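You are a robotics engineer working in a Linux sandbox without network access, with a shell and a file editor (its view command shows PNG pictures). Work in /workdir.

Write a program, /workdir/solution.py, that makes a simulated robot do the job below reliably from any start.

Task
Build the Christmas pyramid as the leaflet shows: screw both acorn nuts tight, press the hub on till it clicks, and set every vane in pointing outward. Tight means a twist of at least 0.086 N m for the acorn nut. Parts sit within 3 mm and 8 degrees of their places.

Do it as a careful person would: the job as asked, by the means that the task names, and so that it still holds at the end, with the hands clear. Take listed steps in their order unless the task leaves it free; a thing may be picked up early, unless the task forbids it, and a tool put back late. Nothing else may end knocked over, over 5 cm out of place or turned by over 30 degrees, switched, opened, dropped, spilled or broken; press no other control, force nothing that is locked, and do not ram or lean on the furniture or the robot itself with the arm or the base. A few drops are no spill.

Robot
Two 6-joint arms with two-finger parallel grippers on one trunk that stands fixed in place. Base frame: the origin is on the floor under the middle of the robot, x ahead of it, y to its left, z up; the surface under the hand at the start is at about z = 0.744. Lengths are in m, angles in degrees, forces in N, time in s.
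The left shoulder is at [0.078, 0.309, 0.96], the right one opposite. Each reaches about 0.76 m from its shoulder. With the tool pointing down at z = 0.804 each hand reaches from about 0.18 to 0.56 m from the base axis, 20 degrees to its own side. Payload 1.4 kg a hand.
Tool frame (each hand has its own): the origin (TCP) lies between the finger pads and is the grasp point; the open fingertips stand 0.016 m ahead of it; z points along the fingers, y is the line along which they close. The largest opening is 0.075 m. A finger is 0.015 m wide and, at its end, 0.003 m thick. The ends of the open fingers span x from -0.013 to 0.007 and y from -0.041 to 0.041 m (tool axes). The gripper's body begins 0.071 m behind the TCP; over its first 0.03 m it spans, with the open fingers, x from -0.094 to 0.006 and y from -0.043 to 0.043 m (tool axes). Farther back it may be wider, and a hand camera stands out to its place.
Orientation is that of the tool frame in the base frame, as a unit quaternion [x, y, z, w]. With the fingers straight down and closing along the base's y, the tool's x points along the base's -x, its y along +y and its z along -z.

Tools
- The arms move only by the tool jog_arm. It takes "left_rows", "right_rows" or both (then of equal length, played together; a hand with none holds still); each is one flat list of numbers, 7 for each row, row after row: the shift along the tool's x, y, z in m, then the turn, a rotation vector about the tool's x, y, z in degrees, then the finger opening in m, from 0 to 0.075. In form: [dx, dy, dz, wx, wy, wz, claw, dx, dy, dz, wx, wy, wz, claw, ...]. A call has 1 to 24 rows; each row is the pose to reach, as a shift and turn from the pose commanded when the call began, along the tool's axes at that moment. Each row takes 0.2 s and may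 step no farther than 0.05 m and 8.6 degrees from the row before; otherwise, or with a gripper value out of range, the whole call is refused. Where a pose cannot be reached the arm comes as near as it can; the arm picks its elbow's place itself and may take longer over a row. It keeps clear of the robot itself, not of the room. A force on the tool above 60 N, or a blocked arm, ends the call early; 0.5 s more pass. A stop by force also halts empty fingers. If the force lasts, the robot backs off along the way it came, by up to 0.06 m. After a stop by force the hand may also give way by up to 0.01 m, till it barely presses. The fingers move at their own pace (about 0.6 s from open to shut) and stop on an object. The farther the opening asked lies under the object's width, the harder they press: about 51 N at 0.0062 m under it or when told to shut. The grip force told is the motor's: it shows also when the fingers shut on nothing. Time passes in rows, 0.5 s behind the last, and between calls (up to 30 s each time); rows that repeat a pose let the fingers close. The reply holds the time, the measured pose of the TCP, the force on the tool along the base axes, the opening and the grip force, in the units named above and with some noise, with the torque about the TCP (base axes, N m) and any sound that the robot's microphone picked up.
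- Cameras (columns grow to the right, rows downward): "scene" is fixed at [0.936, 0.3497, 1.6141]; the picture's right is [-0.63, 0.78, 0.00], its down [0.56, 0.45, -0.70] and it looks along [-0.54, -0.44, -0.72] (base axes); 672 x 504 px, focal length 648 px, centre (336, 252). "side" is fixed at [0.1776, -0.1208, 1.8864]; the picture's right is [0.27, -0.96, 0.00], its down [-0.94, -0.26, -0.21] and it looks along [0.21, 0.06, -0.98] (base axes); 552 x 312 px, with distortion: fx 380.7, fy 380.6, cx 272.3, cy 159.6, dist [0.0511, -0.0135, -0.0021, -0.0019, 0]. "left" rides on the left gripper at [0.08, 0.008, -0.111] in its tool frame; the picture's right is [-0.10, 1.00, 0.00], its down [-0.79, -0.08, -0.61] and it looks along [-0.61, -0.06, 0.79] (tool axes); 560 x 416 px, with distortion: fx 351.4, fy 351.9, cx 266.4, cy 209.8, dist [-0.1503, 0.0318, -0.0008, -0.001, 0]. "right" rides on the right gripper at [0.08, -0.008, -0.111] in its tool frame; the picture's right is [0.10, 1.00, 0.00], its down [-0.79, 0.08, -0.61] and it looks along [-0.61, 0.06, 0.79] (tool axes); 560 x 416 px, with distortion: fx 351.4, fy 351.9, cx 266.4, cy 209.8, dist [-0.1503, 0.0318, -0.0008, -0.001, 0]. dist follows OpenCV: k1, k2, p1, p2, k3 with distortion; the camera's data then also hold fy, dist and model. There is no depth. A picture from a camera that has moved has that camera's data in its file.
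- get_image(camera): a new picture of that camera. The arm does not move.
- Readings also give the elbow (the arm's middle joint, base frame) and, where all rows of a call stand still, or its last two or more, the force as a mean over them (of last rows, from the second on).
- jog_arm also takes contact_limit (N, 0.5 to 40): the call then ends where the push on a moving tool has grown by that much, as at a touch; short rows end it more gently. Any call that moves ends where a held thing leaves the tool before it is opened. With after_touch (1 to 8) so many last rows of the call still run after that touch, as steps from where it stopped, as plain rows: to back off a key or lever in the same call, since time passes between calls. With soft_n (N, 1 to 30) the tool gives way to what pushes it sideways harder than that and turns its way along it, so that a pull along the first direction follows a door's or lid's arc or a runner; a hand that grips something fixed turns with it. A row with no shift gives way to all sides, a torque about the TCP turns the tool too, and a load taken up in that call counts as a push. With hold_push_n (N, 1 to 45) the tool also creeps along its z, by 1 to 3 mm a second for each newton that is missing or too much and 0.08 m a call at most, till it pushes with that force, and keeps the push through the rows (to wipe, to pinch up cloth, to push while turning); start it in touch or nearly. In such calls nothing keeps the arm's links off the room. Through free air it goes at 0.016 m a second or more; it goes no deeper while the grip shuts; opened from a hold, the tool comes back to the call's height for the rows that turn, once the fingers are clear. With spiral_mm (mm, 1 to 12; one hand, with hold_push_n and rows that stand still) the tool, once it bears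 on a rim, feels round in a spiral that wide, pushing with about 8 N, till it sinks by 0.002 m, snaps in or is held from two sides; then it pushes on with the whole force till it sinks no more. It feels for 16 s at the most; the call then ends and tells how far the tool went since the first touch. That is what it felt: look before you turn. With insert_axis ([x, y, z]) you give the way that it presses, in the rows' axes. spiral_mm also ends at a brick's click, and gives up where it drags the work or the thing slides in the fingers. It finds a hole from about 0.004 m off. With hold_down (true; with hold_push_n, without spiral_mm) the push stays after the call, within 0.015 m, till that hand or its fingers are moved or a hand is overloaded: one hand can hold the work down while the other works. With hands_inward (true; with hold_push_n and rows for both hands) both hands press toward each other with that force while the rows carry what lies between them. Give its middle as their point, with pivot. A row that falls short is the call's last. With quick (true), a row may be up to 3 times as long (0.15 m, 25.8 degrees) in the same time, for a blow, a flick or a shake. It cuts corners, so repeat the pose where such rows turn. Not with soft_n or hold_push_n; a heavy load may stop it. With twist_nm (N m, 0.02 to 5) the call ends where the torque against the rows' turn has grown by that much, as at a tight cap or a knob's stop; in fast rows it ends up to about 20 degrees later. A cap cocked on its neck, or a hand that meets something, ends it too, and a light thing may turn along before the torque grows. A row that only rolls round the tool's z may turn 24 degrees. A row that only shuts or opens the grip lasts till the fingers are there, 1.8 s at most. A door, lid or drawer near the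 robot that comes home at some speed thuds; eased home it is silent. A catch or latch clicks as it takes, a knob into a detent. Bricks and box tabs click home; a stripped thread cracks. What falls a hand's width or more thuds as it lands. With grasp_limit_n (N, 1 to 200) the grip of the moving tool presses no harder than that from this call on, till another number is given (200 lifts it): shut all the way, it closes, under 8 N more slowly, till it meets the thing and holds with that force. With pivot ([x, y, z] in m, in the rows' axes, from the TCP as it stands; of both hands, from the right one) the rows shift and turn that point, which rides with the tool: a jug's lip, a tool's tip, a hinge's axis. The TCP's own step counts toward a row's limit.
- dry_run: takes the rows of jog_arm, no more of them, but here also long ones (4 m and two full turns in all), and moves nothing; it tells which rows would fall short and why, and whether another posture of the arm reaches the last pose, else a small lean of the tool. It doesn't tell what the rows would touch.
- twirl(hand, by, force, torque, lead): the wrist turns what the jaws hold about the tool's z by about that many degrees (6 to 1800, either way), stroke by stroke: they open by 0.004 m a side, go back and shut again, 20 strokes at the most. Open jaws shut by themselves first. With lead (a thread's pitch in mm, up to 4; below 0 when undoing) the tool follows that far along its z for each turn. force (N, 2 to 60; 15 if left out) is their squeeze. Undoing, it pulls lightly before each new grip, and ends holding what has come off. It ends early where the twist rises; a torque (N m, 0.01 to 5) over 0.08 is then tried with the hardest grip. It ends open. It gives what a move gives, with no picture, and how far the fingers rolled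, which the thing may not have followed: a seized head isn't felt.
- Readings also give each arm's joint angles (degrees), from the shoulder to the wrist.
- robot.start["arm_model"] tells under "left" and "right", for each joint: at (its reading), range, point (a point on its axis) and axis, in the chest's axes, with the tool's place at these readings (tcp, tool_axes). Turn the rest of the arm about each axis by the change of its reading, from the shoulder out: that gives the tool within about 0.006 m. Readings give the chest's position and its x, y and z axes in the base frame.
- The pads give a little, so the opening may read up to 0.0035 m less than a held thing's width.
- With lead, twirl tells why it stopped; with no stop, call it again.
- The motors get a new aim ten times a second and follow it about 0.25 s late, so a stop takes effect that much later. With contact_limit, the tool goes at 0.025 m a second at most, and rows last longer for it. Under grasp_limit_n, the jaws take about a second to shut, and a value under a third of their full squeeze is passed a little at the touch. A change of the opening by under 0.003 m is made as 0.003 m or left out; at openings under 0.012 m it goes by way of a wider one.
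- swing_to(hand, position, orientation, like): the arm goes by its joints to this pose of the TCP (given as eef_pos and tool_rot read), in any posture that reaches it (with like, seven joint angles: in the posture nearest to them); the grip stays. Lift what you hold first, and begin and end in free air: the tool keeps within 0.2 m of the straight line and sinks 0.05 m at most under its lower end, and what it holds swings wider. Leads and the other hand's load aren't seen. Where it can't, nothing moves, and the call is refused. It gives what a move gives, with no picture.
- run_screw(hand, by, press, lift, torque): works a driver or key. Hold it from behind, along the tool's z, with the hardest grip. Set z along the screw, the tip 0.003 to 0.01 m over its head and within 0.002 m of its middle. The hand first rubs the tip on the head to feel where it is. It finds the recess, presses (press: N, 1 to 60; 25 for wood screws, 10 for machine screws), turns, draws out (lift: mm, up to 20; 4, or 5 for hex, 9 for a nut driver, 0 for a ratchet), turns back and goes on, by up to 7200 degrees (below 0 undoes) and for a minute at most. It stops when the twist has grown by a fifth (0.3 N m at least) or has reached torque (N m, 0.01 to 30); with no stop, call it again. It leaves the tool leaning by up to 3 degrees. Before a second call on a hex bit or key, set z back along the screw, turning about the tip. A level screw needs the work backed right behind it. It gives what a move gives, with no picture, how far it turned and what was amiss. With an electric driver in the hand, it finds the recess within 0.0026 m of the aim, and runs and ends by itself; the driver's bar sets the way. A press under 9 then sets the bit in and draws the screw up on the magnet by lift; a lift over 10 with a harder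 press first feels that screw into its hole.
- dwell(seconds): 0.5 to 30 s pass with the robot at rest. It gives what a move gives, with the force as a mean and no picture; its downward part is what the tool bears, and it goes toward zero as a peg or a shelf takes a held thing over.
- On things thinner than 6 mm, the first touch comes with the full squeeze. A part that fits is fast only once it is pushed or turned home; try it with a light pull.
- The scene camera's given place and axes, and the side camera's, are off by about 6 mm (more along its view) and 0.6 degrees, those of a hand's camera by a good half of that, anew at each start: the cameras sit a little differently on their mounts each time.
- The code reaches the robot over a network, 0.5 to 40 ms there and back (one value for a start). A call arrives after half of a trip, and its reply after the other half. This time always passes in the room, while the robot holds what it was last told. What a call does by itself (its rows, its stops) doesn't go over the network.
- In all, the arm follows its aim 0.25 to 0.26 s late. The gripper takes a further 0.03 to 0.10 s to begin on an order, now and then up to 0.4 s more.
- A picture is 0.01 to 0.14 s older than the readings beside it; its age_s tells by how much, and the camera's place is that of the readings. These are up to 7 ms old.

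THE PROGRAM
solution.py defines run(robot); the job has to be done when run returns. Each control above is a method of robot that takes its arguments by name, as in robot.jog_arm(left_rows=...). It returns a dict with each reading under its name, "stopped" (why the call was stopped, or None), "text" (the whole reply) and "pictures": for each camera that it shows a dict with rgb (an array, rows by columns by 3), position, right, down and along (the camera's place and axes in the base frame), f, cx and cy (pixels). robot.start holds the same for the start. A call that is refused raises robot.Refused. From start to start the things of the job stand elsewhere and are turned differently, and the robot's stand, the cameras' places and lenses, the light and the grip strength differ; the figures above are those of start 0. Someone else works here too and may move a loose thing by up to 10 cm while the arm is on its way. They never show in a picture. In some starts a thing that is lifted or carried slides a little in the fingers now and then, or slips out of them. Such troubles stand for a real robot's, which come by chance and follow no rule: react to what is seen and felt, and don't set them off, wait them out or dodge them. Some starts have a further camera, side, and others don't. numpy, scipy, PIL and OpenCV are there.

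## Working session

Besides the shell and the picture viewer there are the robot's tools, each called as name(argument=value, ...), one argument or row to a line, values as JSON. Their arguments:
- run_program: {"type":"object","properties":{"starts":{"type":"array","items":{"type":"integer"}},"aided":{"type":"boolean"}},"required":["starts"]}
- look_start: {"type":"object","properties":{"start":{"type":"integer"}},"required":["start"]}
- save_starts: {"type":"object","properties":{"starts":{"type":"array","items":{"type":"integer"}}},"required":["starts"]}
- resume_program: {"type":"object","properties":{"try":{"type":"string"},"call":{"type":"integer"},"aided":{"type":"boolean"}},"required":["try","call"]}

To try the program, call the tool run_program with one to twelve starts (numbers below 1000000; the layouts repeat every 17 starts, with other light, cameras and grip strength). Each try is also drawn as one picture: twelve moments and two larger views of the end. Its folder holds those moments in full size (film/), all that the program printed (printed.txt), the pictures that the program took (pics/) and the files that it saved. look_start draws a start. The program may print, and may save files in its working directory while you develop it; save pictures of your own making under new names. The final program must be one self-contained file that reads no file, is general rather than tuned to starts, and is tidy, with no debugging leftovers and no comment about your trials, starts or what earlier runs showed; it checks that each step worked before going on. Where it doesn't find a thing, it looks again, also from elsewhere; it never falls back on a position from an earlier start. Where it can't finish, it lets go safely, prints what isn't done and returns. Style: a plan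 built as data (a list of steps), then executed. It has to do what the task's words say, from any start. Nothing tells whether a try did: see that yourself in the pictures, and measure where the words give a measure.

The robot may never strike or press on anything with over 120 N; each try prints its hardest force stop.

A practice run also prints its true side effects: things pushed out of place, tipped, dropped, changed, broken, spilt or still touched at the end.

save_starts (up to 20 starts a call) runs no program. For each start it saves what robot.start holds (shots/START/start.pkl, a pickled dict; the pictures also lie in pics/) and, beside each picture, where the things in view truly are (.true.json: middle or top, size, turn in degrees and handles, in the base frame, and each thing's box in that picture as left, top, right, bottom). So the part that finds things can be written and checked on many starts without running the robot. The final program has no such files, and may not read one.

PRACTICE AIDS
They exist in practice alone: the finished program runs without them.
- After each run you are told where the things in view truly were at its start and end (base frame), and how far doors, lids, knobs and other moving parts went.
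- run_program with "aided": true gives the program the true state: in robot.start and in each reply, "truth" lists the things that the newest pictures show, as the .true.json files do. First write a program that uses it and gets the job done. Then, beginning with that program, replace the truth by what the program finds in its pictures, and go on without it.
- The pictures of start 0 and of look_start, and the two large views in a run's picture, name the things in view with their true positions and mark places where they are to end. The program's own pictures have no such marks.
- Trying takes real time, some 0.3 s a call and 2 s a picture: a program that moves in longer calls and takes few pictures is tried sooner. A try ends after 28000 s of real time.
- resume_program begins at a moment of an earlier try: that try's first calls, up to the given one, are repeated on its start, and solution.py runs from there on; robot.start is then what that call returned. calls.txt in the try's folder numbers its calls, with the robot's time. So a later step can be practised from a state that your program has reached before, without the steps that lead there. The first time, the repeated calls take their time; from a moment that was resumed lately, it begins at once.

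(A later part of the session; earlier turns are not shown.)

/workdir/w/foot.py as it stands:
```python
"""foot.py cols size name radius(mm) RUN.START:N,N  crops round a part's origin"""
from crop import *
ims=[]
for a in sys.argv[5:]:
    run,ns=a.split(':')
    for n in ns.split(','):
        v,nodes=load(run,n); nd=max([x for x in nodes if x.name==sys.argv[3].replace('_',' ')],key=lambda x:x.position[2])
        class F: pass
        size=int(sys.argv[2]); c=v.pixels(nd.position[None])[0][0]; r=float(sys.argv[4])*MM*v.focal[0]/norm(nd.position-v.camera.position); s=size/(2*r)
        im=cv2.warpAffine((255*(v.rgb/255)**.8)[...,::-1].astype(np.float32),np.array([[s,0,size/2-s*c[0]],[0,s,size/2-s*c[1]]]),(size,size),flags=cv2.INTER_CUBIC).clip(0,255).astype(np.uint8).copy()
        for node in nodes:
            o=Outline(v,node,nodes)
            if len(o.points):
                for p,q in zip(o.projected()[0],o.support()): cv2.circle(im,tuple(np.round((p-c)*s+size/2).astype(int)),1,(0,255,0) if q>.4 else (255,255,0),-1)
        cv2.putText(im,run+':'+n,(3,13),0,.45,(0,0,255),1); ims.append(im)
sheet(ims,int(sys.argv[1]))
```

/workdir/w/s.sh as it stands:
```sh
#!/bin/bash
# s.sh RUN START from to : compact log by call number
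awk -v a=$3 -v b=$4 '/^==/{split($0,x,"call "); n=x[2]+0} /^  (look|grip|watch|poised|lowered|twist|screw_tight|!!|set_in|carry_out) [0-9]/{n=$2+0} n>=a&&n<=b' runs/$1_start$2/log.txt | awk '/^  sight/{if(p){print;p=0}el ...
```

View /workdir/w/a.png

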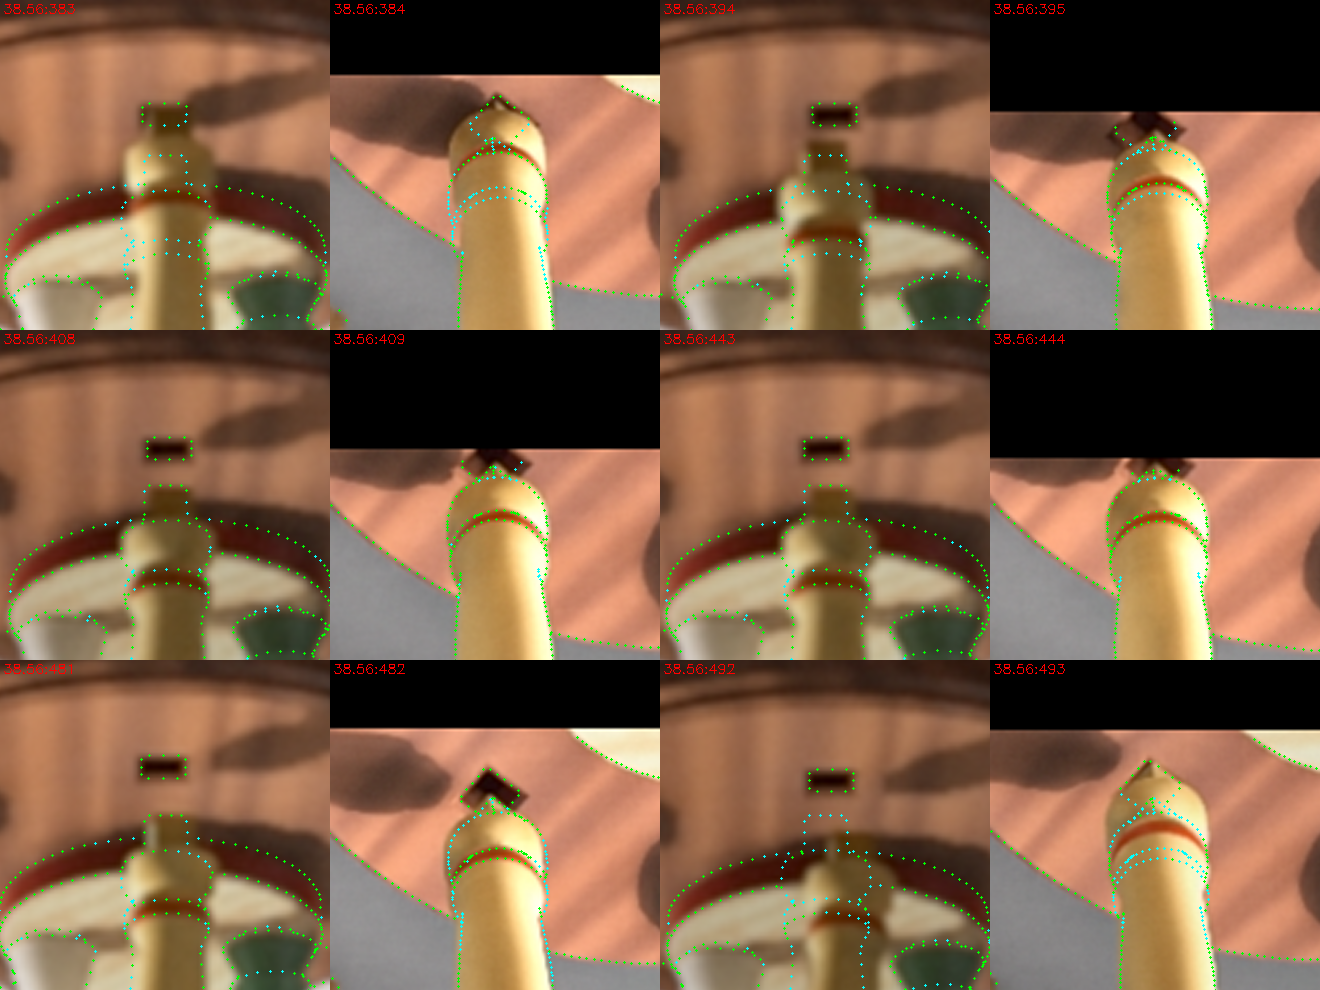

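```bash
cd /workdir && cat src/40_vision.py; sed -n 1,192p src/20_shapes.py
```

```text
# ---------------------------------------------------------------------------
# Seeing: shapes are laid over the edges in a picture.
# ---------------------------------------------------------------------------

class Node:
    """A pose with its covariance, fixed to a parent or to the room."""

    def __init__(self, local, cov=None, parent=None, shape=None, name=""):
        self.local, self.parent, self.shape, self.name = local, parent, shape, name
        self.cov = np.zeros((6, 6)) if cov is None else cov
        self.margin = -0.3 * MM

    @property
    def pose(self):
        return self.local if self.parent is None else self.parent.pose @ self.local

    @property
    def position(self):
        return self.pose[:3, 3]

    @property
    def axis(self):
        return self.pose[:3, 2]

    @property
    def middle(self):
        return apply(self.pose, self.shape.centre)

    def rides_on(self, other):
        return self is other or (self.parent is not None and self.parent.rides_on(other))

    def fix_to(self, parent):
        self.local = self.pose if parent is None else inverse(parent.pose) @ self.pose
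        self.parent = parent


class View:
    """One picture and the node of the camera that took it."""

    BINS = 12

    def __init__(self, picture, camera, blockers=()):
        self.camera, self.blockers, self.hand = camera, list(blockers), None
        self.rgb = np.asarray(picture["rgb"], np.float32)
        self.size = np.array(self.rgb.shape[1::-1])
        self.focal = np.array([picture["f"], picture.get("fy", picture["f"])], float)
        self.centre = np.array([picture["cx"], picture["cy"]], float) - 0.5
        self.lens = np.asarray(picture.get("dist", np.zeros(5)), float)
        red, green, blue = np.moveaxis(self.rgb, -1, 0)
        channels = np.dstack([(red + 2 * green + blue) / 4, red - green, (red + green) / 2 - blue])
        self.channels = cv2.GaussianBlur(channels, (0, 0), 0.6)
        self._find_edges(cv2.GaussianBlur(channels, (0, 0), 1.0))

    def _find_edges(self, channels):
        gx, gy = (cv2.Sobel(channels, cv2.CV_32F, *order, scale=1 / 8) for order in ((1, 0), (0, 1)))
        xx, xy, yy = (np.sum(a * b, axis=2) for a, b in ((gx, gx), (gx, gy), (gy, gy)))
        strength = np.sqrt((xx + yy + np.hypot(xx - yy, 2 * xy)) / 2)
        angle = np.arctan2(2 * xy, xx - yy) / 2
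        self.noise = max(float(np.percentile(strength, 35)), 0.5)
        v, u = np.indices(strength.shape, np.float32)
        ahead, behind = (cv2.remap(strength, u + s * np.cos(angle), v + s * np.sin(angle), cv2.INTER_LINEAR)
                         for s in (1, -1))
        ridge = (strength >= ahead) & (strength > behind) & (strength > 1.0 + 2.2 * self.noise)
        offset = ((ahead - behind)[ridge] / (2 * (2 * strength - ahead - behind)[ridge] + 1e-6))
        self.edge_angle = angle[ridge]
        self.edge_cell = np.argwhere(ridge)
        self.edge_pixel = self.edge_cell[:, ::-1] + offset[:, None] * np.c_[np.cos(angle[ridge]), np.sin(angle[ridge])]
        self.edge_weight = strength[ridge] / (strength[ridge] + 2.5)
        self._nearest = None

    @property
    def nearest(self):
        """For each direction and pixel, the number of the nearest edge point that runs that way."""
        if self._nearest is None:
            self._nearest = np.zeros((self.BINS,) + self.rgb.shape[:2], np.int32)
            for k in range(self.BINS):
                chosen = np.flatnonzero(np.abs(wrapped(self.edge_angle - k * np.pi / self.BINS, np.pi)) < 19 * DEG)
                if len(chosen):
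                    empty = np.ones(self.rgb.shape[:2], np.uint8)
                    empty[tuple(self.edge_cell[chosen].T)] = 0
                    labels = cv2.distanceTransformWithLabels(empty, cv2.DIST_L2, 5, labelType=cv2.DIST_LABEL_PIXEL)[1]
                    self._nearest[k] = chosen[np.clip(labels - 1, 0, len(chosen) - 1)]
        return self._nearest

    def pixels(self, points):
        """Where points appear, and whether that is inside the picture."""
        seen = apply(inverse(self.camera.pose), points)
        flat = np.clip(seen[..., :2] / np.maximum(seen[..., 2:], 1e-3), -2, 2)
        x, y = flat[..., 0], flat[..., 1]
        k1, k2, p1, p2, k3 = self.lens
        r2 = x * x + y * y
        gain = 1 + r2 * (k1 + r2 * (k2 + r2 * k3))
        bent = np.stack([x * gain + 2 * p1 * x * y + p2 * (r2 + 2 * x * x),
                         y * gain + 2 * p2 * x * y + p1 * (r2 + 2 * y * y)], axis=-1)
        pixels = bent * self.focal + self.centre
        inside = (seen[..., 2] > 0.03) & (r2 < 1.8) & np.all((pixels > 3) & (pixels < self.size - 4), axis=-1)
        return pixels, inside

    def rays(self, pixels):
        matrix = np.array([[self.focal[0], 0, self.centre[0]], [0, self.focal[1], self.centre[1]], [0, 0, 1]])
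        flat = cv2.undistortPoints(np.asarray(pixels, float).reshape(-1, 1, 2), matrix, self.lens)[:, 0]
        return unit(np.c_[flat, np.ones(len(flat))]) @ self.camera.pose[:3, :3].T

    def visible(self, points, blockers):
        result = self.pixels(points)[1]
        for node in blockers:
            if result.any():
                back = inverse(node.pose)
                result[result] = ~node.shape.blocks(apply(back, self.camera.position),
                                                    apply(back, points[result]), node.margin)
        return result

    def painted(self, paint):
        """How much each pixel looks red, or green (0 to 1)."""
        logs = np.log(cv2.GaussianBlur(self.rgb, (0, 0), 1.2) + 8)
        cast = np.median(logs[::4, ::4] - logs[::4, ::4, 1:2], axis=(0, 1))
        red, green, blue = np.moveaxis(logs - 0.7 * cast, -1, 0)
        if paint == "red":
            return np.clip((red - green - np.maximum(green - blue, 0) - 0.25) / 0.25, 0, 1)
        return np.clip((green - np.maximum(red, blue - 0.05) - 0.04) / 0.12, 0, 1)

    def ringed(self, mask, radius, level):
        """How fully each pixel is ringed by edges, at a radius measured on the given level."""
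        chosen = mask[tuple(self.edge_cell.T)] > 0
        pixels, angles, height = self.edge_pixel[chosen], self.edge_angle[chosen], self.camera.position[2] - level
        maps = np.zeros((self.size[1] // 4 + 1, self.size[0] // 4 + 1, 3))
        if chosen.any():
            rays = self.rays(pixels)
            points = self.camera.position + rays * height / -rays[:, 2:]
            along = np.cross(np.cross(rays, self.rays(pixels + np.c_[-np.sin(angles), np.cos(angles)])), Z)
            terms = np.c_[np.ones(len(angles)), np.cos(2 * angles), np.sin(2 * angles)] * self.edge_weight[chosen, None] ** 3
            for side in (-radius, radius):
                votes, inside = self.pixels(points + side * unit(np.cross(along, Z)))
                np.add.at(maps, tuple(votes[inside, ::-1].T.astype(int) // 4), terms[inside])
        size = radius * self.focal[0] / height
        maps = cv2.resize(cv2.GaussianBlur(maps, (0, 0), size / 13), None, fx=4, fy=4)
        return (maps[..., 0] - norm(maps[..., 1:])) * size / 50

    def matches(self, points, tangents, width):
        """How near edges in the room come to edges in the picture that run their way (0 to 1)."""
        pixels, inside = self.pixels(points)
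        across = heading(self.pixels(points + 1e-4 * tangents)[0] - pixels) + np.pi / 2
        cell = np.clip(np.round(pixels).astype(int), 0, self.size - 1)
        edge = self.nearest[np.round(across / np.pi * self.BINS).astype(int) % self.BINS, cell[..., 1], cell[..., 0]]
        return inside * self.edge_weight[edge] / (1 + (norm(self.edge_pixel[edge] - pixels) / width) ** 2 / 3) ** 2

    def crossings(self, pixels, normals, reach=5):
        """Offsets along the normals, and weights, of the clearest edges near each pixel."""
        steps = np.arange(-reach - 1, reach + 1.1, 0.5)
        along = np.c_[-normals[:, 1], normals[:, 0]]
        profile = 0
        for side in (-1.5, -0.5, 0.5, 1.5):
            grid = ((pixels + side * along)[:, None] + normals[:, None] * steps[:, None]).astype(np.float32)
            profile = profile + cv2.remap(self.channels, grid, None, cv2.INTER_CUBIC, borderMode=cv2.BORDER_REPLICATE) / 4
        slope = norm(profile[:, 2:] - profile[:, :-2])
        before, here, after = slope[:, :-2], slope[:, 1:-1], slope[:, 2:]
        around = cv2.dilate(slope, np.ones((1, 13), np.uint8))[:, 1:-1]
        peak = (here >= before) & (here > after) & (here > 0.22 * around)
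        excess = np.maximum(here - 2.2 * self.noise, 0) * peak
        weights = excess / (excess + 2.0)
        offsets = steps[2:-2] + np.clip(0.25 * (after - before) / (2 * here - before - after + 1e-6), -0.3, 0.3)
        best = np.argsort(-weights, axis=1)[:, :3]
        return np.take_along_axis(offsets, best, 1), np.take_along_axis(weights, best, 1)


class Outline:
    """The edge points of one thing that one view should show."""

    def __init__(self, view, thing, blockers, spacing=3.0):
        self.view, self.thing = view, thing
        eye = apply(inverse(thing.pose), view.camera.position)
        spacing *= max(1.0, (thing.shape.radius / 0.09) ** 0.6)
        points, tangents = thing.shape.edges(eye, spacing * norm(eye - thing.shape.centre) / view.focal[0])
        keep = view.visible(apply(thing.pose, points), [thing])
        self.whole = len(points) - np.sum(view.pixels(apply(thing.pose, points))[1] & ~keep)
        keep[keep] = view.visible(apply(thing.pose, points[keep]), [b for b in blockers + view.blockers if b is not thing])
        self.points, self.tangents = points[keep], tangents[keep]

    def projected(self, free=()):
        """Pixels, edge normals, and how the pixels move with a twist of each free node."""
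        view, where = self.view, self.thing.pose
        points = apply(where, self.points)
        probes = view.pixels(points + np.vstack([np.zeros(3), np.eye(3) * 1e-5])[:, None])[0]
        gradient = np.moveaxis(probes[1:] - probes[0], 0, 2) / 1e-5
        along = unit(np.einsum("nij,nj->ni", gradient, self.tangents @ where[:3, :3].T))
        motion = np.zeros((len(points), 2, 6 * len(free)))
        for k, node in enumerate(free):
            sign = int(self.thing.rides_on(node)) - int(view.camera.rides_on(node))
            if sign:
                axes = sign * (np.eye(3) if node.parent is None else node.parent.pose[:3, :3])
                motion[:, :, 6 * k:6 * k + 3] = gradient @ axes
                motion[:, :, 6 * k + 3:6 * k + 6] = np.cross((points - node.position)[:, None], gradient) @ axes
        return probes[0], np.c_[-along[:, 1], along[:, 0]], motion

    def support(self, tolerance=1.0):
        """For each point, how well an edge in the picture bears it out (0 to 1)."""
        if not len(self.points):
            return np.zeros(0)
        pixels, normals, _ = self.projected()
        offsets, weights = self.view.crossings(pixels, normals, reach=3)
        return np.max(weights * np.exp(-0.5 * (offsets / tolerance) ** 2), axis=1)


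class Fit:
    """Moves free nodes, as far as their covariances allow, till the things' outlines lie on edges."""

    EDGE_SIGMA, SLACK, CHANCE = 1.3, 0.5, 0.35

    def __init__(self, views, things, free, blockers):
        self.views, self.things, self.free, self.blockers = views, things, free, blockers
        self.priors = [node.local for node in free]
        self.roots = np.zeros((6 * len(free),) * 2)
        for k, node in enumerate(free):
            values, vectors = np.linalg.eigh(node.cov)
            self.roots[6 * k:6 * k + 6, 6 * k:6 * k + 6] = vectors * np.sqrt(np.maximum(values, 0))
        self.state = np.zeros(6 * len(free))
        self.information = np.eye(len(self.state))
        self.count, self.quality, self.outlines = 0, 0.0, []

    def place(self, state):
        self.state = state
        for node, prior, twist in zip(self.free, self.priors, (self.roots @ state).reshape(-1, 6)):
            node.local = nudged(prior, twist)

    def undo(self):
        self.place(0 * self.state)

    def trace(self):
        outlines = (Outline(view, thing, self.blockers) for view in self.views for thing in self.things)
        self.outlines = [outline for outline in outlines if len(outline.points) > 2]
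        return bool(self.outlines)

    def search(self, tries=60, width=6.0):
        """Coarse stage: pulls many starts onto the nearest edges and keeps the best."""
        if not self.trace():
            return self
        rng = np.random.default_rng(0)
        states = self.state + rng.normal(size=(tries, len(self.state))) * np.linspace(0, 1.7, tries)[:, None] ** 0.5
        stride = 1 + sum(len(outline.points) for outline in self.outlines) // 400
        groups = []
        for outline in self.outlines:
            pixels, normals, motion = (a[::stride] for a in outline.projected(self.free))
            bins = np.round(heading(normals) / np.pi * View.BINS).astype(int) % View.BINS
            groups.append((outline.view, pixels, normals, motion @ self.roots, bins))
        slopes = np.vstack([np.einsum("ni,nik->nk", group[2], group[3]) for group in groups])
        for sigma in np.r_[np.geomspace(width, 1.2, 8), 1.2]:
            gaps, weights = [], []
            for view, pixels, normals, motion, bins in groups:
                moved = pixels + np.moveaxis(motion @ (states - self.state).T, 2, 0)
                cell = np.clip(np.round(moved).astype(int), 0, view.size - 1)
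                edge = view.nearest[bins, cell[..., 1], cell[..., 0]]
                offset = view.edge_pixel[edge] - moved
                gaps.append(np.sum(offset * normals, axis=2))
                miss = (0.7 * gaps[-1] ** 2 + 0.3 * np.sum(offset ** 2, axis=2)) / sigma ** 2
                weights.append(view.edge_weight[edge] / (1 + miss / 3) ** 2)
            gaps, weights = np.hstack(gaps), np.hstack(weights)
            scores = weights.sum(axis=1) * stride - 0.6 * np.sum(states ** 2, axis=1)
            weights = weights * stride / (sigma * self.EDGE_SIGMA) ** 2
            matrices = (slopes.T * weights[:, None]) @ slopes + np.eye(len(self.state))
            states = states + np.linalg.solve(matrices, ((weights * gaps) @ slopes - states)[..., None])[..., 0]
        self.place(states[np.argmax(scores)])
        return self

    def refine(self, widths=(1.5, 0.9)):
        """Fine stage: weighted least squares on edges found across the outlines.

        Blur, glare and play put each outline a little off, so each may also shift and swell by itself.
        """
        self.count, self.quality = 0, 0.0
        for width in widths:
            if not self.trace():
                return self
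            slopes, slacks, crossings = [], [], []
            for outline in self.outlines:
                pixels, normals, motion = outline.projected(self.free)
                spokes = pixels - pixels.mean(axis=0)
                slopes.append(np.einsum("ni,nik->nk", normals, motion) @ self.roots)
                slacks.append(self.SLACK * np.c_[normals, np.sum(normals * spokes, axis=1) / norm(spokes).mean()])
                crossings.append(outline.view.crossings(pixels, normals))
            slopes, (offsets, strengths) = np.c_[np.vstack(slopes), block_diag(*slacks)], np.hstack(crossings)
            state = start = np.r_[self.state, np.zeros(3 * len(slacks))]
            for sigma in np.geomspace(width, 0.7, 6):
                gaps = offsets - (slopes @ (state - start))[:, None]
                likely = strengths * np.exp(-0.5 * (gaps / sigma) ** 2)
                shares = likely / (likely.sum(axis=1, keepdims=True) + 0.25) / self.EDGE_SIGMA ** 2
                self.information = (slopes.T * shares.sum(axis=1)) @ slopes + np.eye(len(state))
                state = state + np.linalg.solve(self.information, np.sum(shares * gaps, axis=1) @ slopes - state)
            self.place(state[:len(self.state)])
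            self.count = len(gaps)
            self.quality = float(np.mean(np.max(strengths * np.exp(-0.5 * gaps ** 2), axis=1)))
        return self

    @property
    def evidence(self):
        """How many more edge points are borne out than chance would give."""
        return (self.quality - self.CHANCE) * self.count

    def covariance(self, node):
        roots = self.roots[6 * self.free.index(node):][:6]
        return roots @ np.linalg.inv(self.information)[:len(self.state), :len(self.state)] @ roots.T

    def support(self, host):
        """Mean support and number of the visible edge points of a thing and of what rides on it."""
        values = np.concatenate([o.support() for o in self.outlines if o.thing.rides_on(host)] + [np.zeros(0)])
        return values.sum() / max(len(values), 1), len(values)


def camera_pose(picture):
    axes = np.array([picture["right"], picture["down"], picture["along"]], float).T
    return pose(Rotation.from_matrix(axes).as_matrix(), picture["position"])


# ---------------------------------------------------------------------------
# Solids. Each tells which edges a camera sees on it, which sight lines it
# blocks and how far points are from it. They are given in millimetres.
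# ---------------------------------------------------------------------------

def points_along(starts, ends, step):
    """Evenly spaced points on segments, and the segment of each."""
    counts = np.maximum(np.round(norm(ends - starts) / step).astype(int), 1)
    index = np.repeat(np.arange(len(counts)), counts)
    fraction = (np.arange(len(index)) - (np.cumsum(counts) - counts)[index] + 0.5) / counts[index]
    return starts[index] + (ends - starts)[index] * fraction[:, None], index


class Turned:
    """A solid of revolution about an upright axis.

    The profile runs from bottom to top in (radius, height) pairs; a third entry
    marks a ring that shows as a line even where it is not on the outline.
    """

    def __init__(self, profile, at=(0, 0)):
        self.at = np.r_[at, 0] * MM
        self.r, self.z = np.array([p[:2] for p in profile], float).T * MM
        self.ring = np.array([len(p) > 2 for p in profile])
        walls = unit(np.c_[np.diff(self.z), -np.diff(self.r)])
        self.normals = np.vstack([[0, -1], walls, [0, 1]])
        around = np.linspace(0, 2 * np.pi, 16, endpoint=False)
        self.corners = self.on_rings(np.repeat(np.arange(len(self.r)), 16), np.tile(around, len(self.r)))

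    def on_rings(self, index, angle):
        return self.at + np.c_[self.r[index] * np.cos(angle), self.r[index] * np.sin(angle), self.z[index]]

    def edges(self, eye, step):
        eye = eye - self.at
        reach, bearing = np.hypot(*eye[:2]), heading(eye)
        counts = np.where(self.r > 0.3 * MM, np.maximum(2 * np.pi * self.r / step, 8), 0).astype(int)
        index = np.repeat(np.arange(len(counts)), counts)
        angle = 2 * np.pi * (np.arange(len(index)) - (np.cumsum(counts) - counts)[index]) / counts[index]
        sight = np.c_[reach * np.cos(angle) - self.r[index], eye[2] - self.z[index]]
        below = np.sum(sight * self.normals[index], axis=1) > 0
        above = np.sum(sight * self.normals[index + 1], axis=1) > 0
        keep = (below != above) | (below & self.ring[index])
        angle = angle[keep] + bearing
        points = [self.on_rings(index[keep], angle)]
        tangents = [np.c_[-np.sin(angle), np.cos(angle), np.zeros(len(angle))]]
        out, up = self.normals[1:-1].T
        cosine = (out * self.r[:-1] - up * (eye[2] - self.z[:-1])) / np.maximum(out * reach, 1e-9)
        length = np.hypot(np.diff(self.r), np.diff(self.z))
        walls = np.flatnonzero((np.abs(cosine) < 1) & (length > 0.4 * step))
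        for side in (-1, 1):
            angle = bearing + side * np.arccos(cosine[walls])
            starts, ends = self.on_rings(walls, angle), self.on_rings(walls + 1, angle)
            line, index = points_along(starts, ends, step)
            points.append(line)
            tangents.append(unit(ends - starts)[index])
        return np.vstack(points), np.vstack(tangents)

    def blocks(self, eye, points, grow):
        eye, ray = eye - self.at, points - eye
        walls = np.flatnonzero(np.diff(self.z) > 1e-6)
        z0, z1 = self.z[walls], self.z[walls + 1]
        slope = (self.r[walls + 1] - self.r[walls]) / (z1 - z0)
        rise = np.where(np.abs(ray[:, 2:]) < 1e-9, 1e-9, ray[:, 2:])
        ta, tb = (z0 - eye[2]) / rise, (z1 - eye[2]) / rise
        t0 = np.maximum(np.minimum(ta, tb), 0)
        t1 = np.minimum(np.maximum(ta, tb), 1 - 0.5 * MM / norm(ray)[:, None])
        r0, dr = self.r[walls] + grow + slope * (eye[2] - z0), slope * rise
        a = np.sum(ray[:, :2] ** 2, axis=1)[:, None] - dr ** 2
        b = (ray[:, :2] @ eye[:2])[:, None] - r0 * dr
        c = eye[:2] @ eye[:2] - r0 ** 2
        nearest = np.clip(-b / np.maximum(a, 1e-12), t0, t1)
        inside = np.minimum.reduce([(a * t + 2 * b) * t + c for t in (t0, t1, nearest)]) < 0
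        return np.any(inside & (t0 < t1), axis=1)

    def distance(self, points):
        points = points - self.at
        height = points[:, 2]
        radial = norm(points[:, :2]) - np.interp(height, self.z, self.r)
        axial = np.maximum(self.z[0] - height, height - self.z[-1])
        direct = np.where((radial > 0) & (axial > 0), np.hypot(radial, axial), np.maximum(radial, axial))
        out = np.maximum(norm(points[:, :2])[:, None] - self.r, 0)
        return np.minimum(direct, np.hypot(out, height[:, None] - self.z).min(axis=1))


class Convex:
    """The convex hull of some corners."""

    def __init__(self, corners, crease=50):
        self.corners = np.asarray(corners, float) * MM
        hull = ConvexHull(self.corners)
        _, distinct = np.unique(np.round(hull.equations, 5) + 0.0, axis=0, return_index=True)
        self.planes = hull.equations[distinct]
        found = {}
        for face, neighbours in enumerate(hull.neighbors):
            for other in neighbours:
                pair = hull.equations[[face, other], :3]
                if pair[0] @ pair[1] < 0.9999:
                    found[tuple(np.intersect1d(hull.simplices[face], hull.simplices[other]))] = pair
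        self.ends = self.corners[np.array(sorted(found))]
        self.faces = np.array([found[key] for key in sorted(found)])
        self.sharp = angle_between(self.faces[:, 0], self.faces[:, 1]) > crease * DEG

    def edges(self, eye, step):
        facing = np.einsum("efk,ek->ef", self.faces, eye - self.ends[:, 0]) > 0
        ends = self.ends[(facing[:, 0] != facing[:, 1]) | (facing[:, 0] & self.sharp)]
        ends = ends[norm(ends[:, 1] - ends[:, 0]) > 0.7 * step]
        points, index = points_along(ends[:, 0], ends[:, 1], step)
        return points, unit(ends[:, 1] - ends[:, 0])[index]

    def blocks(self, eye, points, grow):
        ray = points - eye
        speed = ray @ self.planes[:, :3].T
        speed[np.abs(speed) < 1e-12] = 1e-12
        t = (grow - self.planes[:, :3] @ eye - self.planes[:, 3]) / speed
        enter = np.where(speed < 0, t, 0).max(axis=1)
        leave = np.minimum(np.where(speed > 0, t, 1).min(axis=1), 1 - 0.5 * MM / norm(ray))
        return np.maximum(enter, 0) < leave

    def distance(self, points):
        return (points @ self.planes[:, :3].T + self.planes[:, 3]).max(axis=1)


def box(xs, ys, zs):
    return Convex(list(itertools.product(xs, ys, zs)))


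class Rim:
    """The mouth of a hole in a face that looks up (or down): round, or square with the given turn."""

    def __init__(self, centre, radius, square=None, up=1):
        self.centre, self.radius, self.square, self.up = np.asarray(centre, float) * MM, radius * MM, square, up

    def edges(self, eye, step):
        if self.up * (eye[2] - self.centre[2]) < 0.12 * norm(eye - self.centre):
            return np.zeros((0, 3)), np.zeros((0, 3))
        if self.square is None:
            angle = np.linspace(0, 2 * np.pi, max(int(2 * np.pi * self.radius / step), 10), endpoint=False)
            out = np.c_[np.cos(angle), np.sin(angle), np.zeros(len(angle))]
            return self.centre + self.radius * out, np.cross(Z, out)
        angle = self.square + np.pi / 4 + np.arange(5) * np.pi / 2
        corners = self.centre + np.sqrt(2) * self.radius * np.c_[np.cos(angle), np.sin(angle), np.zeros(5)]
        points, index = points_along(corners[:-1], corners[1:], step)
        return points, unit(np.diff(corners, axis=0))[index]


class Line:
    """An edge that runs through the given corners."""

    def __init__(self, corners):
        self.corners = np.asarray(corners, float) * MM

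    def edges(self, eye, step):
        points, index = points_along(self.corners[:-1], self.corners[1:], step)
        return points, unit(np.diff(self.corners, axis=0))[index]


class Shape:
    """Solids and rims that make one rigid thing. Hidden solids block and collide but give no edges."""

    def __init__(self, solids, rims=(), hidden=()):
        self.drawn = list(solids) + list(rims)
        self.solids = list(solids) + list(hidden)
        self.corners = np.vstack([solid.corners for solid in self.solids])
        self.bounds = [(solid.corners.min(axis=0), solid.corners.max(axis=0)) for solid in self.solids]
        self.centre = (self.corners.min(axis=0) + self.corners.max(axis=0)) / 2
        self.radius = norm(self.corners - self.centre).max()

    def edges(self, eye, step):
        points, tangents = zip(*(item.edges(eye, step) for item in self.drawn))
        return np.vstack(points), np.vstack(tangents)

    def blocks(self, eye, points, grow):
        blocked = np.zeros(len(points), bool)
        rays = unit(points - eye)
        for solid, (low, high) in zip(self.solids, self.bounds):
            middle = (low + high) / 2 - eye
            near = middle @ middle - (rays @ middle) ** 2 < (norm(high - low) / 2 + abs(grow)) ** 2
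            near &= ~blocked
            if near.any():
                blocked[near] = solid.blocks(eye, points[near], grow)
        return blocked

    def distance(self, points, limit):
        """Distance of points from the shape, exact only below limit."""
        result = np.full(len(points), limit)
        for solid, (low, high) in zip(self.solids, self.bounds):
            near = np.flatnonzero(np.all((points > low - limit) & (points < high + limit), axis=1))
            if len(near):
                result[near] = np.minimum(result[near], solid.distance(points[near]))
        return result
```

```bash
cd /workdir/w && sed -i 's/^        for node in nodes:/        for node in nodes if not os.environ.get("BARE") else []:/' foot.py && ls ../runs/038_start61/v0[3-8]*.pkl | xargs -n1 basename | tr -d 'v.pkl' | tr '\n' ' '; grep -n "watch\|choose" ../runs/038_start61/log.txt | tail -22 | cut -c1-100
```

```text
0301 0302 0306 0316 0318 0320 0322 0324 0333 0334 0343 0344 0353 0354 0363 0364 0374 0375 0386 0387 0397 0398 0406 0407 0423 0428 0430 0432 0441 0442 0452 0453 0464 0465 0476 0477 0486 0487 0494 0495 0505 0506 0518 0519 0532 0537 0539 0541 0550 0551 0561 0562 0572 0573 0582 0583 0589 0590 0600 0601 0608 0609 0619 0620 0632 0637 0639 0641 0650 0651 0659 0660 0667 0668 0678 0679 0690 0691 0703 0704 0716 0717 0728 0729 0743 0748 0750 0752 0761 0762 0770 0771 0781 0782 0788 0789 0802 0803 0809 0810 0818 0819 0828 0829 0841 135: choose take tea light L pose 0 grip 0 yaw 255 lean -14 cost 1.9
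139:  watch 173 2 angle 59 dist 313
155: choose take tea light L pose 0 grip 0 yaw 225 lean 0 cost 1.1
159:  watch 197 2 angle 82 dist 312
175: choose take tea light L pose 0 grip 0 yaw 300 lean 0 cost 1.0
179:  watch 223 2 angle 59 dist 311
195: choose take pillar L pose 0 grip 0 yaw 45 lean 21 cost 1.1
222: choose take pillar L pose 1 grip 0 yaw 45 lean 21 cost 1.1
226:  watch 285 2 angle 80 dist 353
242: choose take pillar L pose 0 grip 0 yaw 0 lean -164 cost inf
243: choose take pillar L pose 0 grip 0 yaw 165 lean -92 cost 1.5
244: choose stopover pillar L pose 43 grip 0 yaw 180 lean -92 cost 6.3
265: choose take pillar L pose 0 grip 0 yaw 180 lean -76 cost 4.2
269:  watch 332 2 angle 77 dist 285
328: choose take pillar L pose 0 grip 0 yaw 180 lean -68 cost 3.3
332:  watch 440 2 angle 79 dist 281
391: choose take pillar L pose 0 grip 0 yaw 180 lean -68 cost 3.1
395:  watch 549 2 angle 80 dist 283
454: choose take pillar L pose 0 grip 0 yaw 180 lean -68 cost 3.4
458:  watch 649 2 angle 73 dist 285
517: choose take pillar L pose 0 grip 0 yaw 180 lean -68 cost 3.1
521:  watch 760 2 angle 73 dist 287
```

```bash
cd /workdir/w && BARE=1 python foot.py 6 230 pillar 22 38.61:333,334,397,398,441,442,518,519,550,551,619,620,650,651,728,729,761,762,828,829 38.56:408,443,481,492
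```

```text
(no output)
```

View /workdir/w/a.png

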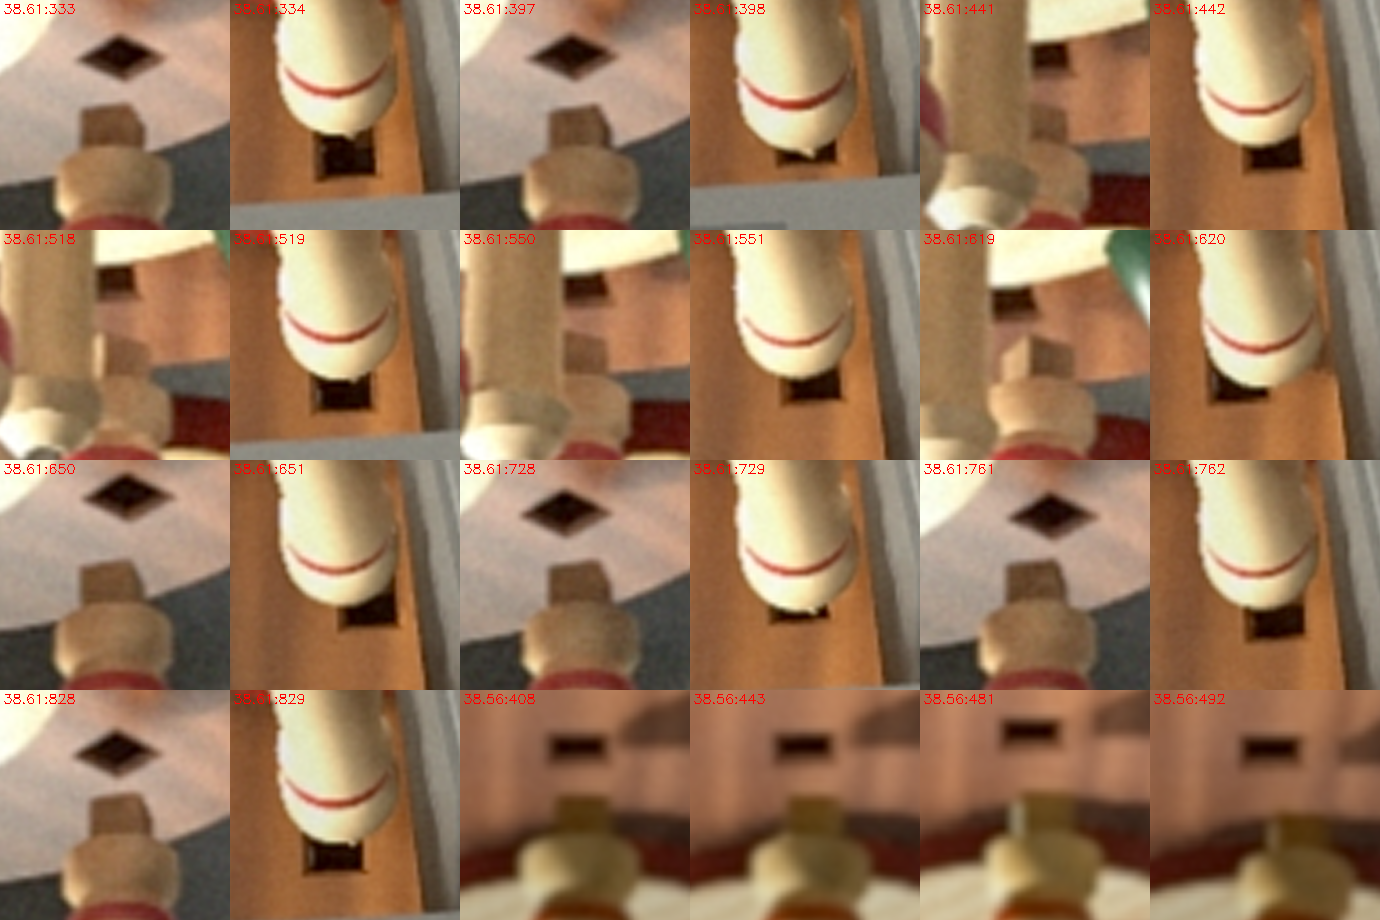

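```bash
cd /workdir && export X='look.*q 0.[5-9]\|poised' W=110; echo 53; bash w/s.sh 038 53 754 880 | head -48; echo 55; bash w/s.sh 038 55 491 600 | head -40
```

```text
53
 follow hub [0 0.1 -0.1 0 0 -0.1] [0.1 0.1 147.1]
== set in vane attempt 0 call 754 t 1599
 choose take vane R pose 3 grip 1 yaw 0 lean 35 cost 3.7
 pick vane q 0.76 179 [0.2 -0.1 0 0 0 0.3]
 grip 761 [0.2 1.4 1.4 -0.8 -0.7 0.2] w 6.1
 watch 765 2 angle 85 dist 334
 follow hub [-1. -0.5 0.5 -0.1 -0.2 0] [-0.9 -0.4 146.1]
 sight vane q 0.64 227 [0.8 -0.1 0.2 2.2 1.5 0.1] 0.61/125 0.66/102
 lowered 777 False [-2. 4.3 11.4 0.4 -0.8 0.4] w 6.1
 follow hub [0.4 0.1 0 0 0.1 0.8] [-0.5 -0.4 146.2]
 sight vane q 0.68 213 [0.2 0 -0.9 -0.4 -0.8 -0.2] 0.66/113 0.67/100
 lowered 790 False [-1.2 4.7 12.9 0.8 -1.4 0.4] w 6.1
 follow hub [-0.3 0 0 0 0 0.3] [-0.8 -0.4 146.2]
 sight vane q 0.66 208 [-0.1 0.1 0.6 0 -0.1 -0.1] 0.61/118 0.68/90
 lowered 803 False [-1.3 5.3 12.6 0.6 -1.2 0.5] w 6.0
 follow hub [0.1 0.1 0 0 0 0.3] [-0.7 -0.3 146.2]
 sight vane q 0.68 211 [-0.1 0.1 -0.4 -0.6 0 0.2] 0.63/116 0.70/95
 lowered 816 False [-1.7 4.5 12.8 0.4 -1. 0.4] w 6.0
 follow hub [0.1 0 0 0 0 0.2] [-0.6 -0.3 146.2]
 sight vane q 0.64 210 [0.7 0 -0.1 -0.5 0.4 -0.8] 0.60/115 0.61/95
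 lowered 829 False [-0.5 5.8 13.5 1. -1.6 0.5] w 6.0
 follow hub [-0.1 0 0 0 0.1 0.5] [-0.7 -0.3 146.2]
 sight vane q 0.67 207 [-0.6 -0.1 0.1 0.8 -0.3 0.2] 0.63/116 0.68/91
 lowered 843 False [-1.9 5.1 12.4 0.7 -1.1 0.5] w 6.0
 follow hub [0 0 0 0 -0.1 0.1] [-0.7 -0.3 146.2]
 sight vane q 0.69 209 [0 0 -0.1 -0.4 -0.1 0.1] 0.64/116 0.71/93
 lowered 856 False [-1.4 5.5 13.1 0.8 -1.2 0.5] w 6.0
 follow hub [0 0.1 0 0 0 0.2] [-0.7 -0.3 146.2]
 sight vane q 0.69 210 [0 -0.1 0.1 0.2 -0.1 -0.1] 0.67/116 0.69/94
 lowered 869 False [-0.6 5.8 12.6 0.8 -1.6 0.4] w 6.0
set in vane: the vane does not go in
 put_down [5. -180 10] [0 0 1.]
 watch 875 2 angle 64 dist 418
 sight vane q 0.66 153 [-0.7 0.3 0.9 -1. 0.1 1.4] 0.60/60 0.68/93
55
== set in nut attempt 0 call 491 t 1112
 choose take nut L pose 0 grip 0 yaw 0 lean 35 cost 1.7
 pick nut q 0.83 73 [0.2 0.3 0 0 0 0]
 grip 497 [9.9 0.2 5.7 0 -1.1 0.2] w 22.0
 watch 501 2 angle 72 dist 310
 follow pillar [0.1 0.1 0 0.2 0.1 0] [0.1 74.1 6.]
 sight nut q 0.80 80 [-1.1 -0.6 1.5 1.3 -1.8 -1.6] 0.79/25 0.78/55
 lowered 513 False [6.3 -1.7 2.8 -0.4 -1.2 -0.1] w 22.0
 follow pillar [0.1 0.1 0 0.2 -0.2 0] [0.2 74.2 5.9]
 sight nut q 0.79 84 [0 -0.3 0.3 0.9 2.9 -1.1] 0.77/26 0.76/58
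 lowered 525 True [5.4 -2.3 1. -0.4 -1. -0.1] w 22.0
 follow pillar [-0.3 -0.1 -0.2 0 0.5 0] [-0.2 74.2 5.7]
 sight nut q 0.79 81 [0.2 0 -0.3 0.3 1.2 -0.4] 0.74/23 0.77/58
 SITS NOT [3.8 -3. 2.7 -0.7 -1.2 0]
 follow pillar [0.2 0 0.2 -0.1 -0.3 0] [0 74.1 5.9]
 sight nut q 0.85 90 [0.6 -0.1 -0.8 0.6 2. -0.8] 0.84/24 0.85/66
 lowered 540 True [5.1 -1.1 2. -0.1 -0.7 0.1] w 22.0
 follow pillar [0.1 -0.2 0 -0.2 -0.2 0] [0.2 74. 5.9]
 sight nut q 0.78 84 [-0.2 -0.1 0.1 1.2 -0.4 -1.4] 0.77/24 0.76/60
 SITS NOT [6.1 -1.2 2.8 -0.3 -0.5 0]
 follow pillar [-0.1 0.1 0 0.1 0.2 0] [0 74.1 5.9]
 sight nut q 0.82 87 [0 0.1 0.2 -0.2 1.6 0.4] 0.82/24 0.72/63
 lowered 555 False [5.9 -1.9 2.5 -0.4 -1. 0.1] w 22.0
 follow pillar [0.1 0 -0.1 0.1 0 0] [0.1 74.1 5.9]
 sight nut q 0.82 85 [0.1 0 0.1 0.1 0.9 -0.1] 0.79/24 0.73/61
 lowered 567 True [5.4 -1.5 2. -0.4 -0.7 -0.1] w 22.0
 follow pillar [-0.1 -0.1 -0.1 -0.1 0.1 0] [0.1 74. 5.8]
 sight nut q 0.74 87 [0.1 -0.2 -0.2 0.3 -0.4 -0.5] 0.69/24 0.73/63
 SITS NOT [4.5 -4.2 2.8 -0.6 -0.9 0]
 follow pillar [0 0.1 0.1 0.1 -0.1 0] [0.1 74.1 5.9]
 sight nut q 0.77 88 [0.2 0 0.1 -0.5 0.2 0.6] 0.51/24 0.73/64
 lowered 582 False [6.7 -2.4 4.1 -0.6 -1.2 -0.1] w 22.0
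 follow pillar [0 0.1 -0.1 0.1 0 0] [0.1 74.2 5.8]
 sight nut q 0.81 88 [-0.5 0 0.5 -0.1 -0.3 0.1] 0.79/25 0.72/63
 lowered 595 False [5.8 -1.3 3.1 -0.5 -1. 0] w 22.0
 follow pillar [0 0 0 0 0 0] [0.1 74.2 5.9]
 sight nut q 0.81 85 [0.2 0.1 -0.3 0.1 1. -0.1] 0.82/24 0.73/61
```

```bash
cd /workdir && export X='look.*q 0.[5-9]\|sight\|follow' W=200; echo 53; bash w/s.sh 038 53 754 815 ; echo 55; bash w/s.sh 038 55 480 545; sed -n '490,503p' runs/038_start55/calls.txt | cut -c1-300
```

```text
53
== set in vane attempt 0 call 754 t 1599
 choose take vane R pose 3 grip 1 yaw 0 lean 35 cost 3.7
 pick vane q 0.76 179 [0.2 -0.1 0 0 0 0.3]
 grip 761 [0.2 1.4 1.4 -0.8 -0.7 0.2] w 6.1
 watch 765 2 angle 85 dist 334
 poised 774 [-3.3 4.7 0.9 0.3 -0.2 0.5]
 lowered 777 False [-2. 4.3 11.4 0.4 -0.8 0.4] w 6.1
 poised 787 [-3.6 3.4 1.1 0.2 -0.4 0.5]
 lowered 790 False [-1.2 4.7 12.9 0.8 -1.4 0.4] w 6.1
 poised 800 [-3.5 3.4 0.5 0.2 -0.4 0.5]
 lowered 803 False [-1.3 5.3 12.6 0.6 -1.2 0.5] w 6.0
 poised 813 [-3.6 3.1 1.9 0.2 -0.3 0.5]
55
 grip 480 [0 0 0.5 0.1 0.2 0.1] w 21.6
 twist 481 j6 -81.1 w 21.6
 twist 482 j6 -78.7 w 21.6
 twist 483 j6 -76.5 w 21.6
 twist 484 j6 -74.4 w 21.6
 twist 485 j6 -71.9 w 21.6
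 twist 486 j6 -69.7 w 21.6
 twist 487 j6 -67.4 w 21.6
 twist 488 j6 -65.4 w 21.6
 twist 489 j6 -63.2 w 21.6
== set in nut attempt 0 call 491 t 1112
 choose take nut L pose 0 grip 0 yaw 0 lean 35 cost 1.7
 pick nut q 0.83 73 [0.2 0.3 0 0 0 0]
 grip 497 [9.9 0.2 5.7 0 -1.1 0.2] w 22.0
 watch 501 2 angle 72 dist 310
 poised 510 [3. -0.9 0 -0.2 -0.3 0]
 lowered 513 False [6.3 -1.7 2.8 -0.4 -1.2 -0.1] w 22.0
 poised 523 [3.8 -1.8 4.7 -0.4 -0.6 0]
 lowered 525 True [5.4 -2.3 1. -0.4 -1. -0.1] w 22.0
 SITS NOT [3.8 -3. 2.7 -0.7 -1.2 0]
 poised 537 [3.9 -1.2 3.1 -0.3 -0.4 0.1]
 lowered 540 True [5.1 -1.1 2. -0.1 -0.7 0.1] w 22.0
 SITS NOT [6.1 -1.2 2.8 -0.3 -0.5 0]
490 1110.3 s jog_arm
491 1112.0 s jog_arm
492 1116.9 s jog_arm
493 1121.4 s jog_arm
494 1121.4 s get_image
495 1124.3 s jog_arm
496 1125.8 s jog_arm
497 1127.7 s jog_arm
498 1129.9 s jog_arm
499 1135.3 s jog_arm
500 1137.7 s jog_arm
501 1141.5 s jog_arm
502 1141.5 s get_image
503 1141.8 s get_image
```

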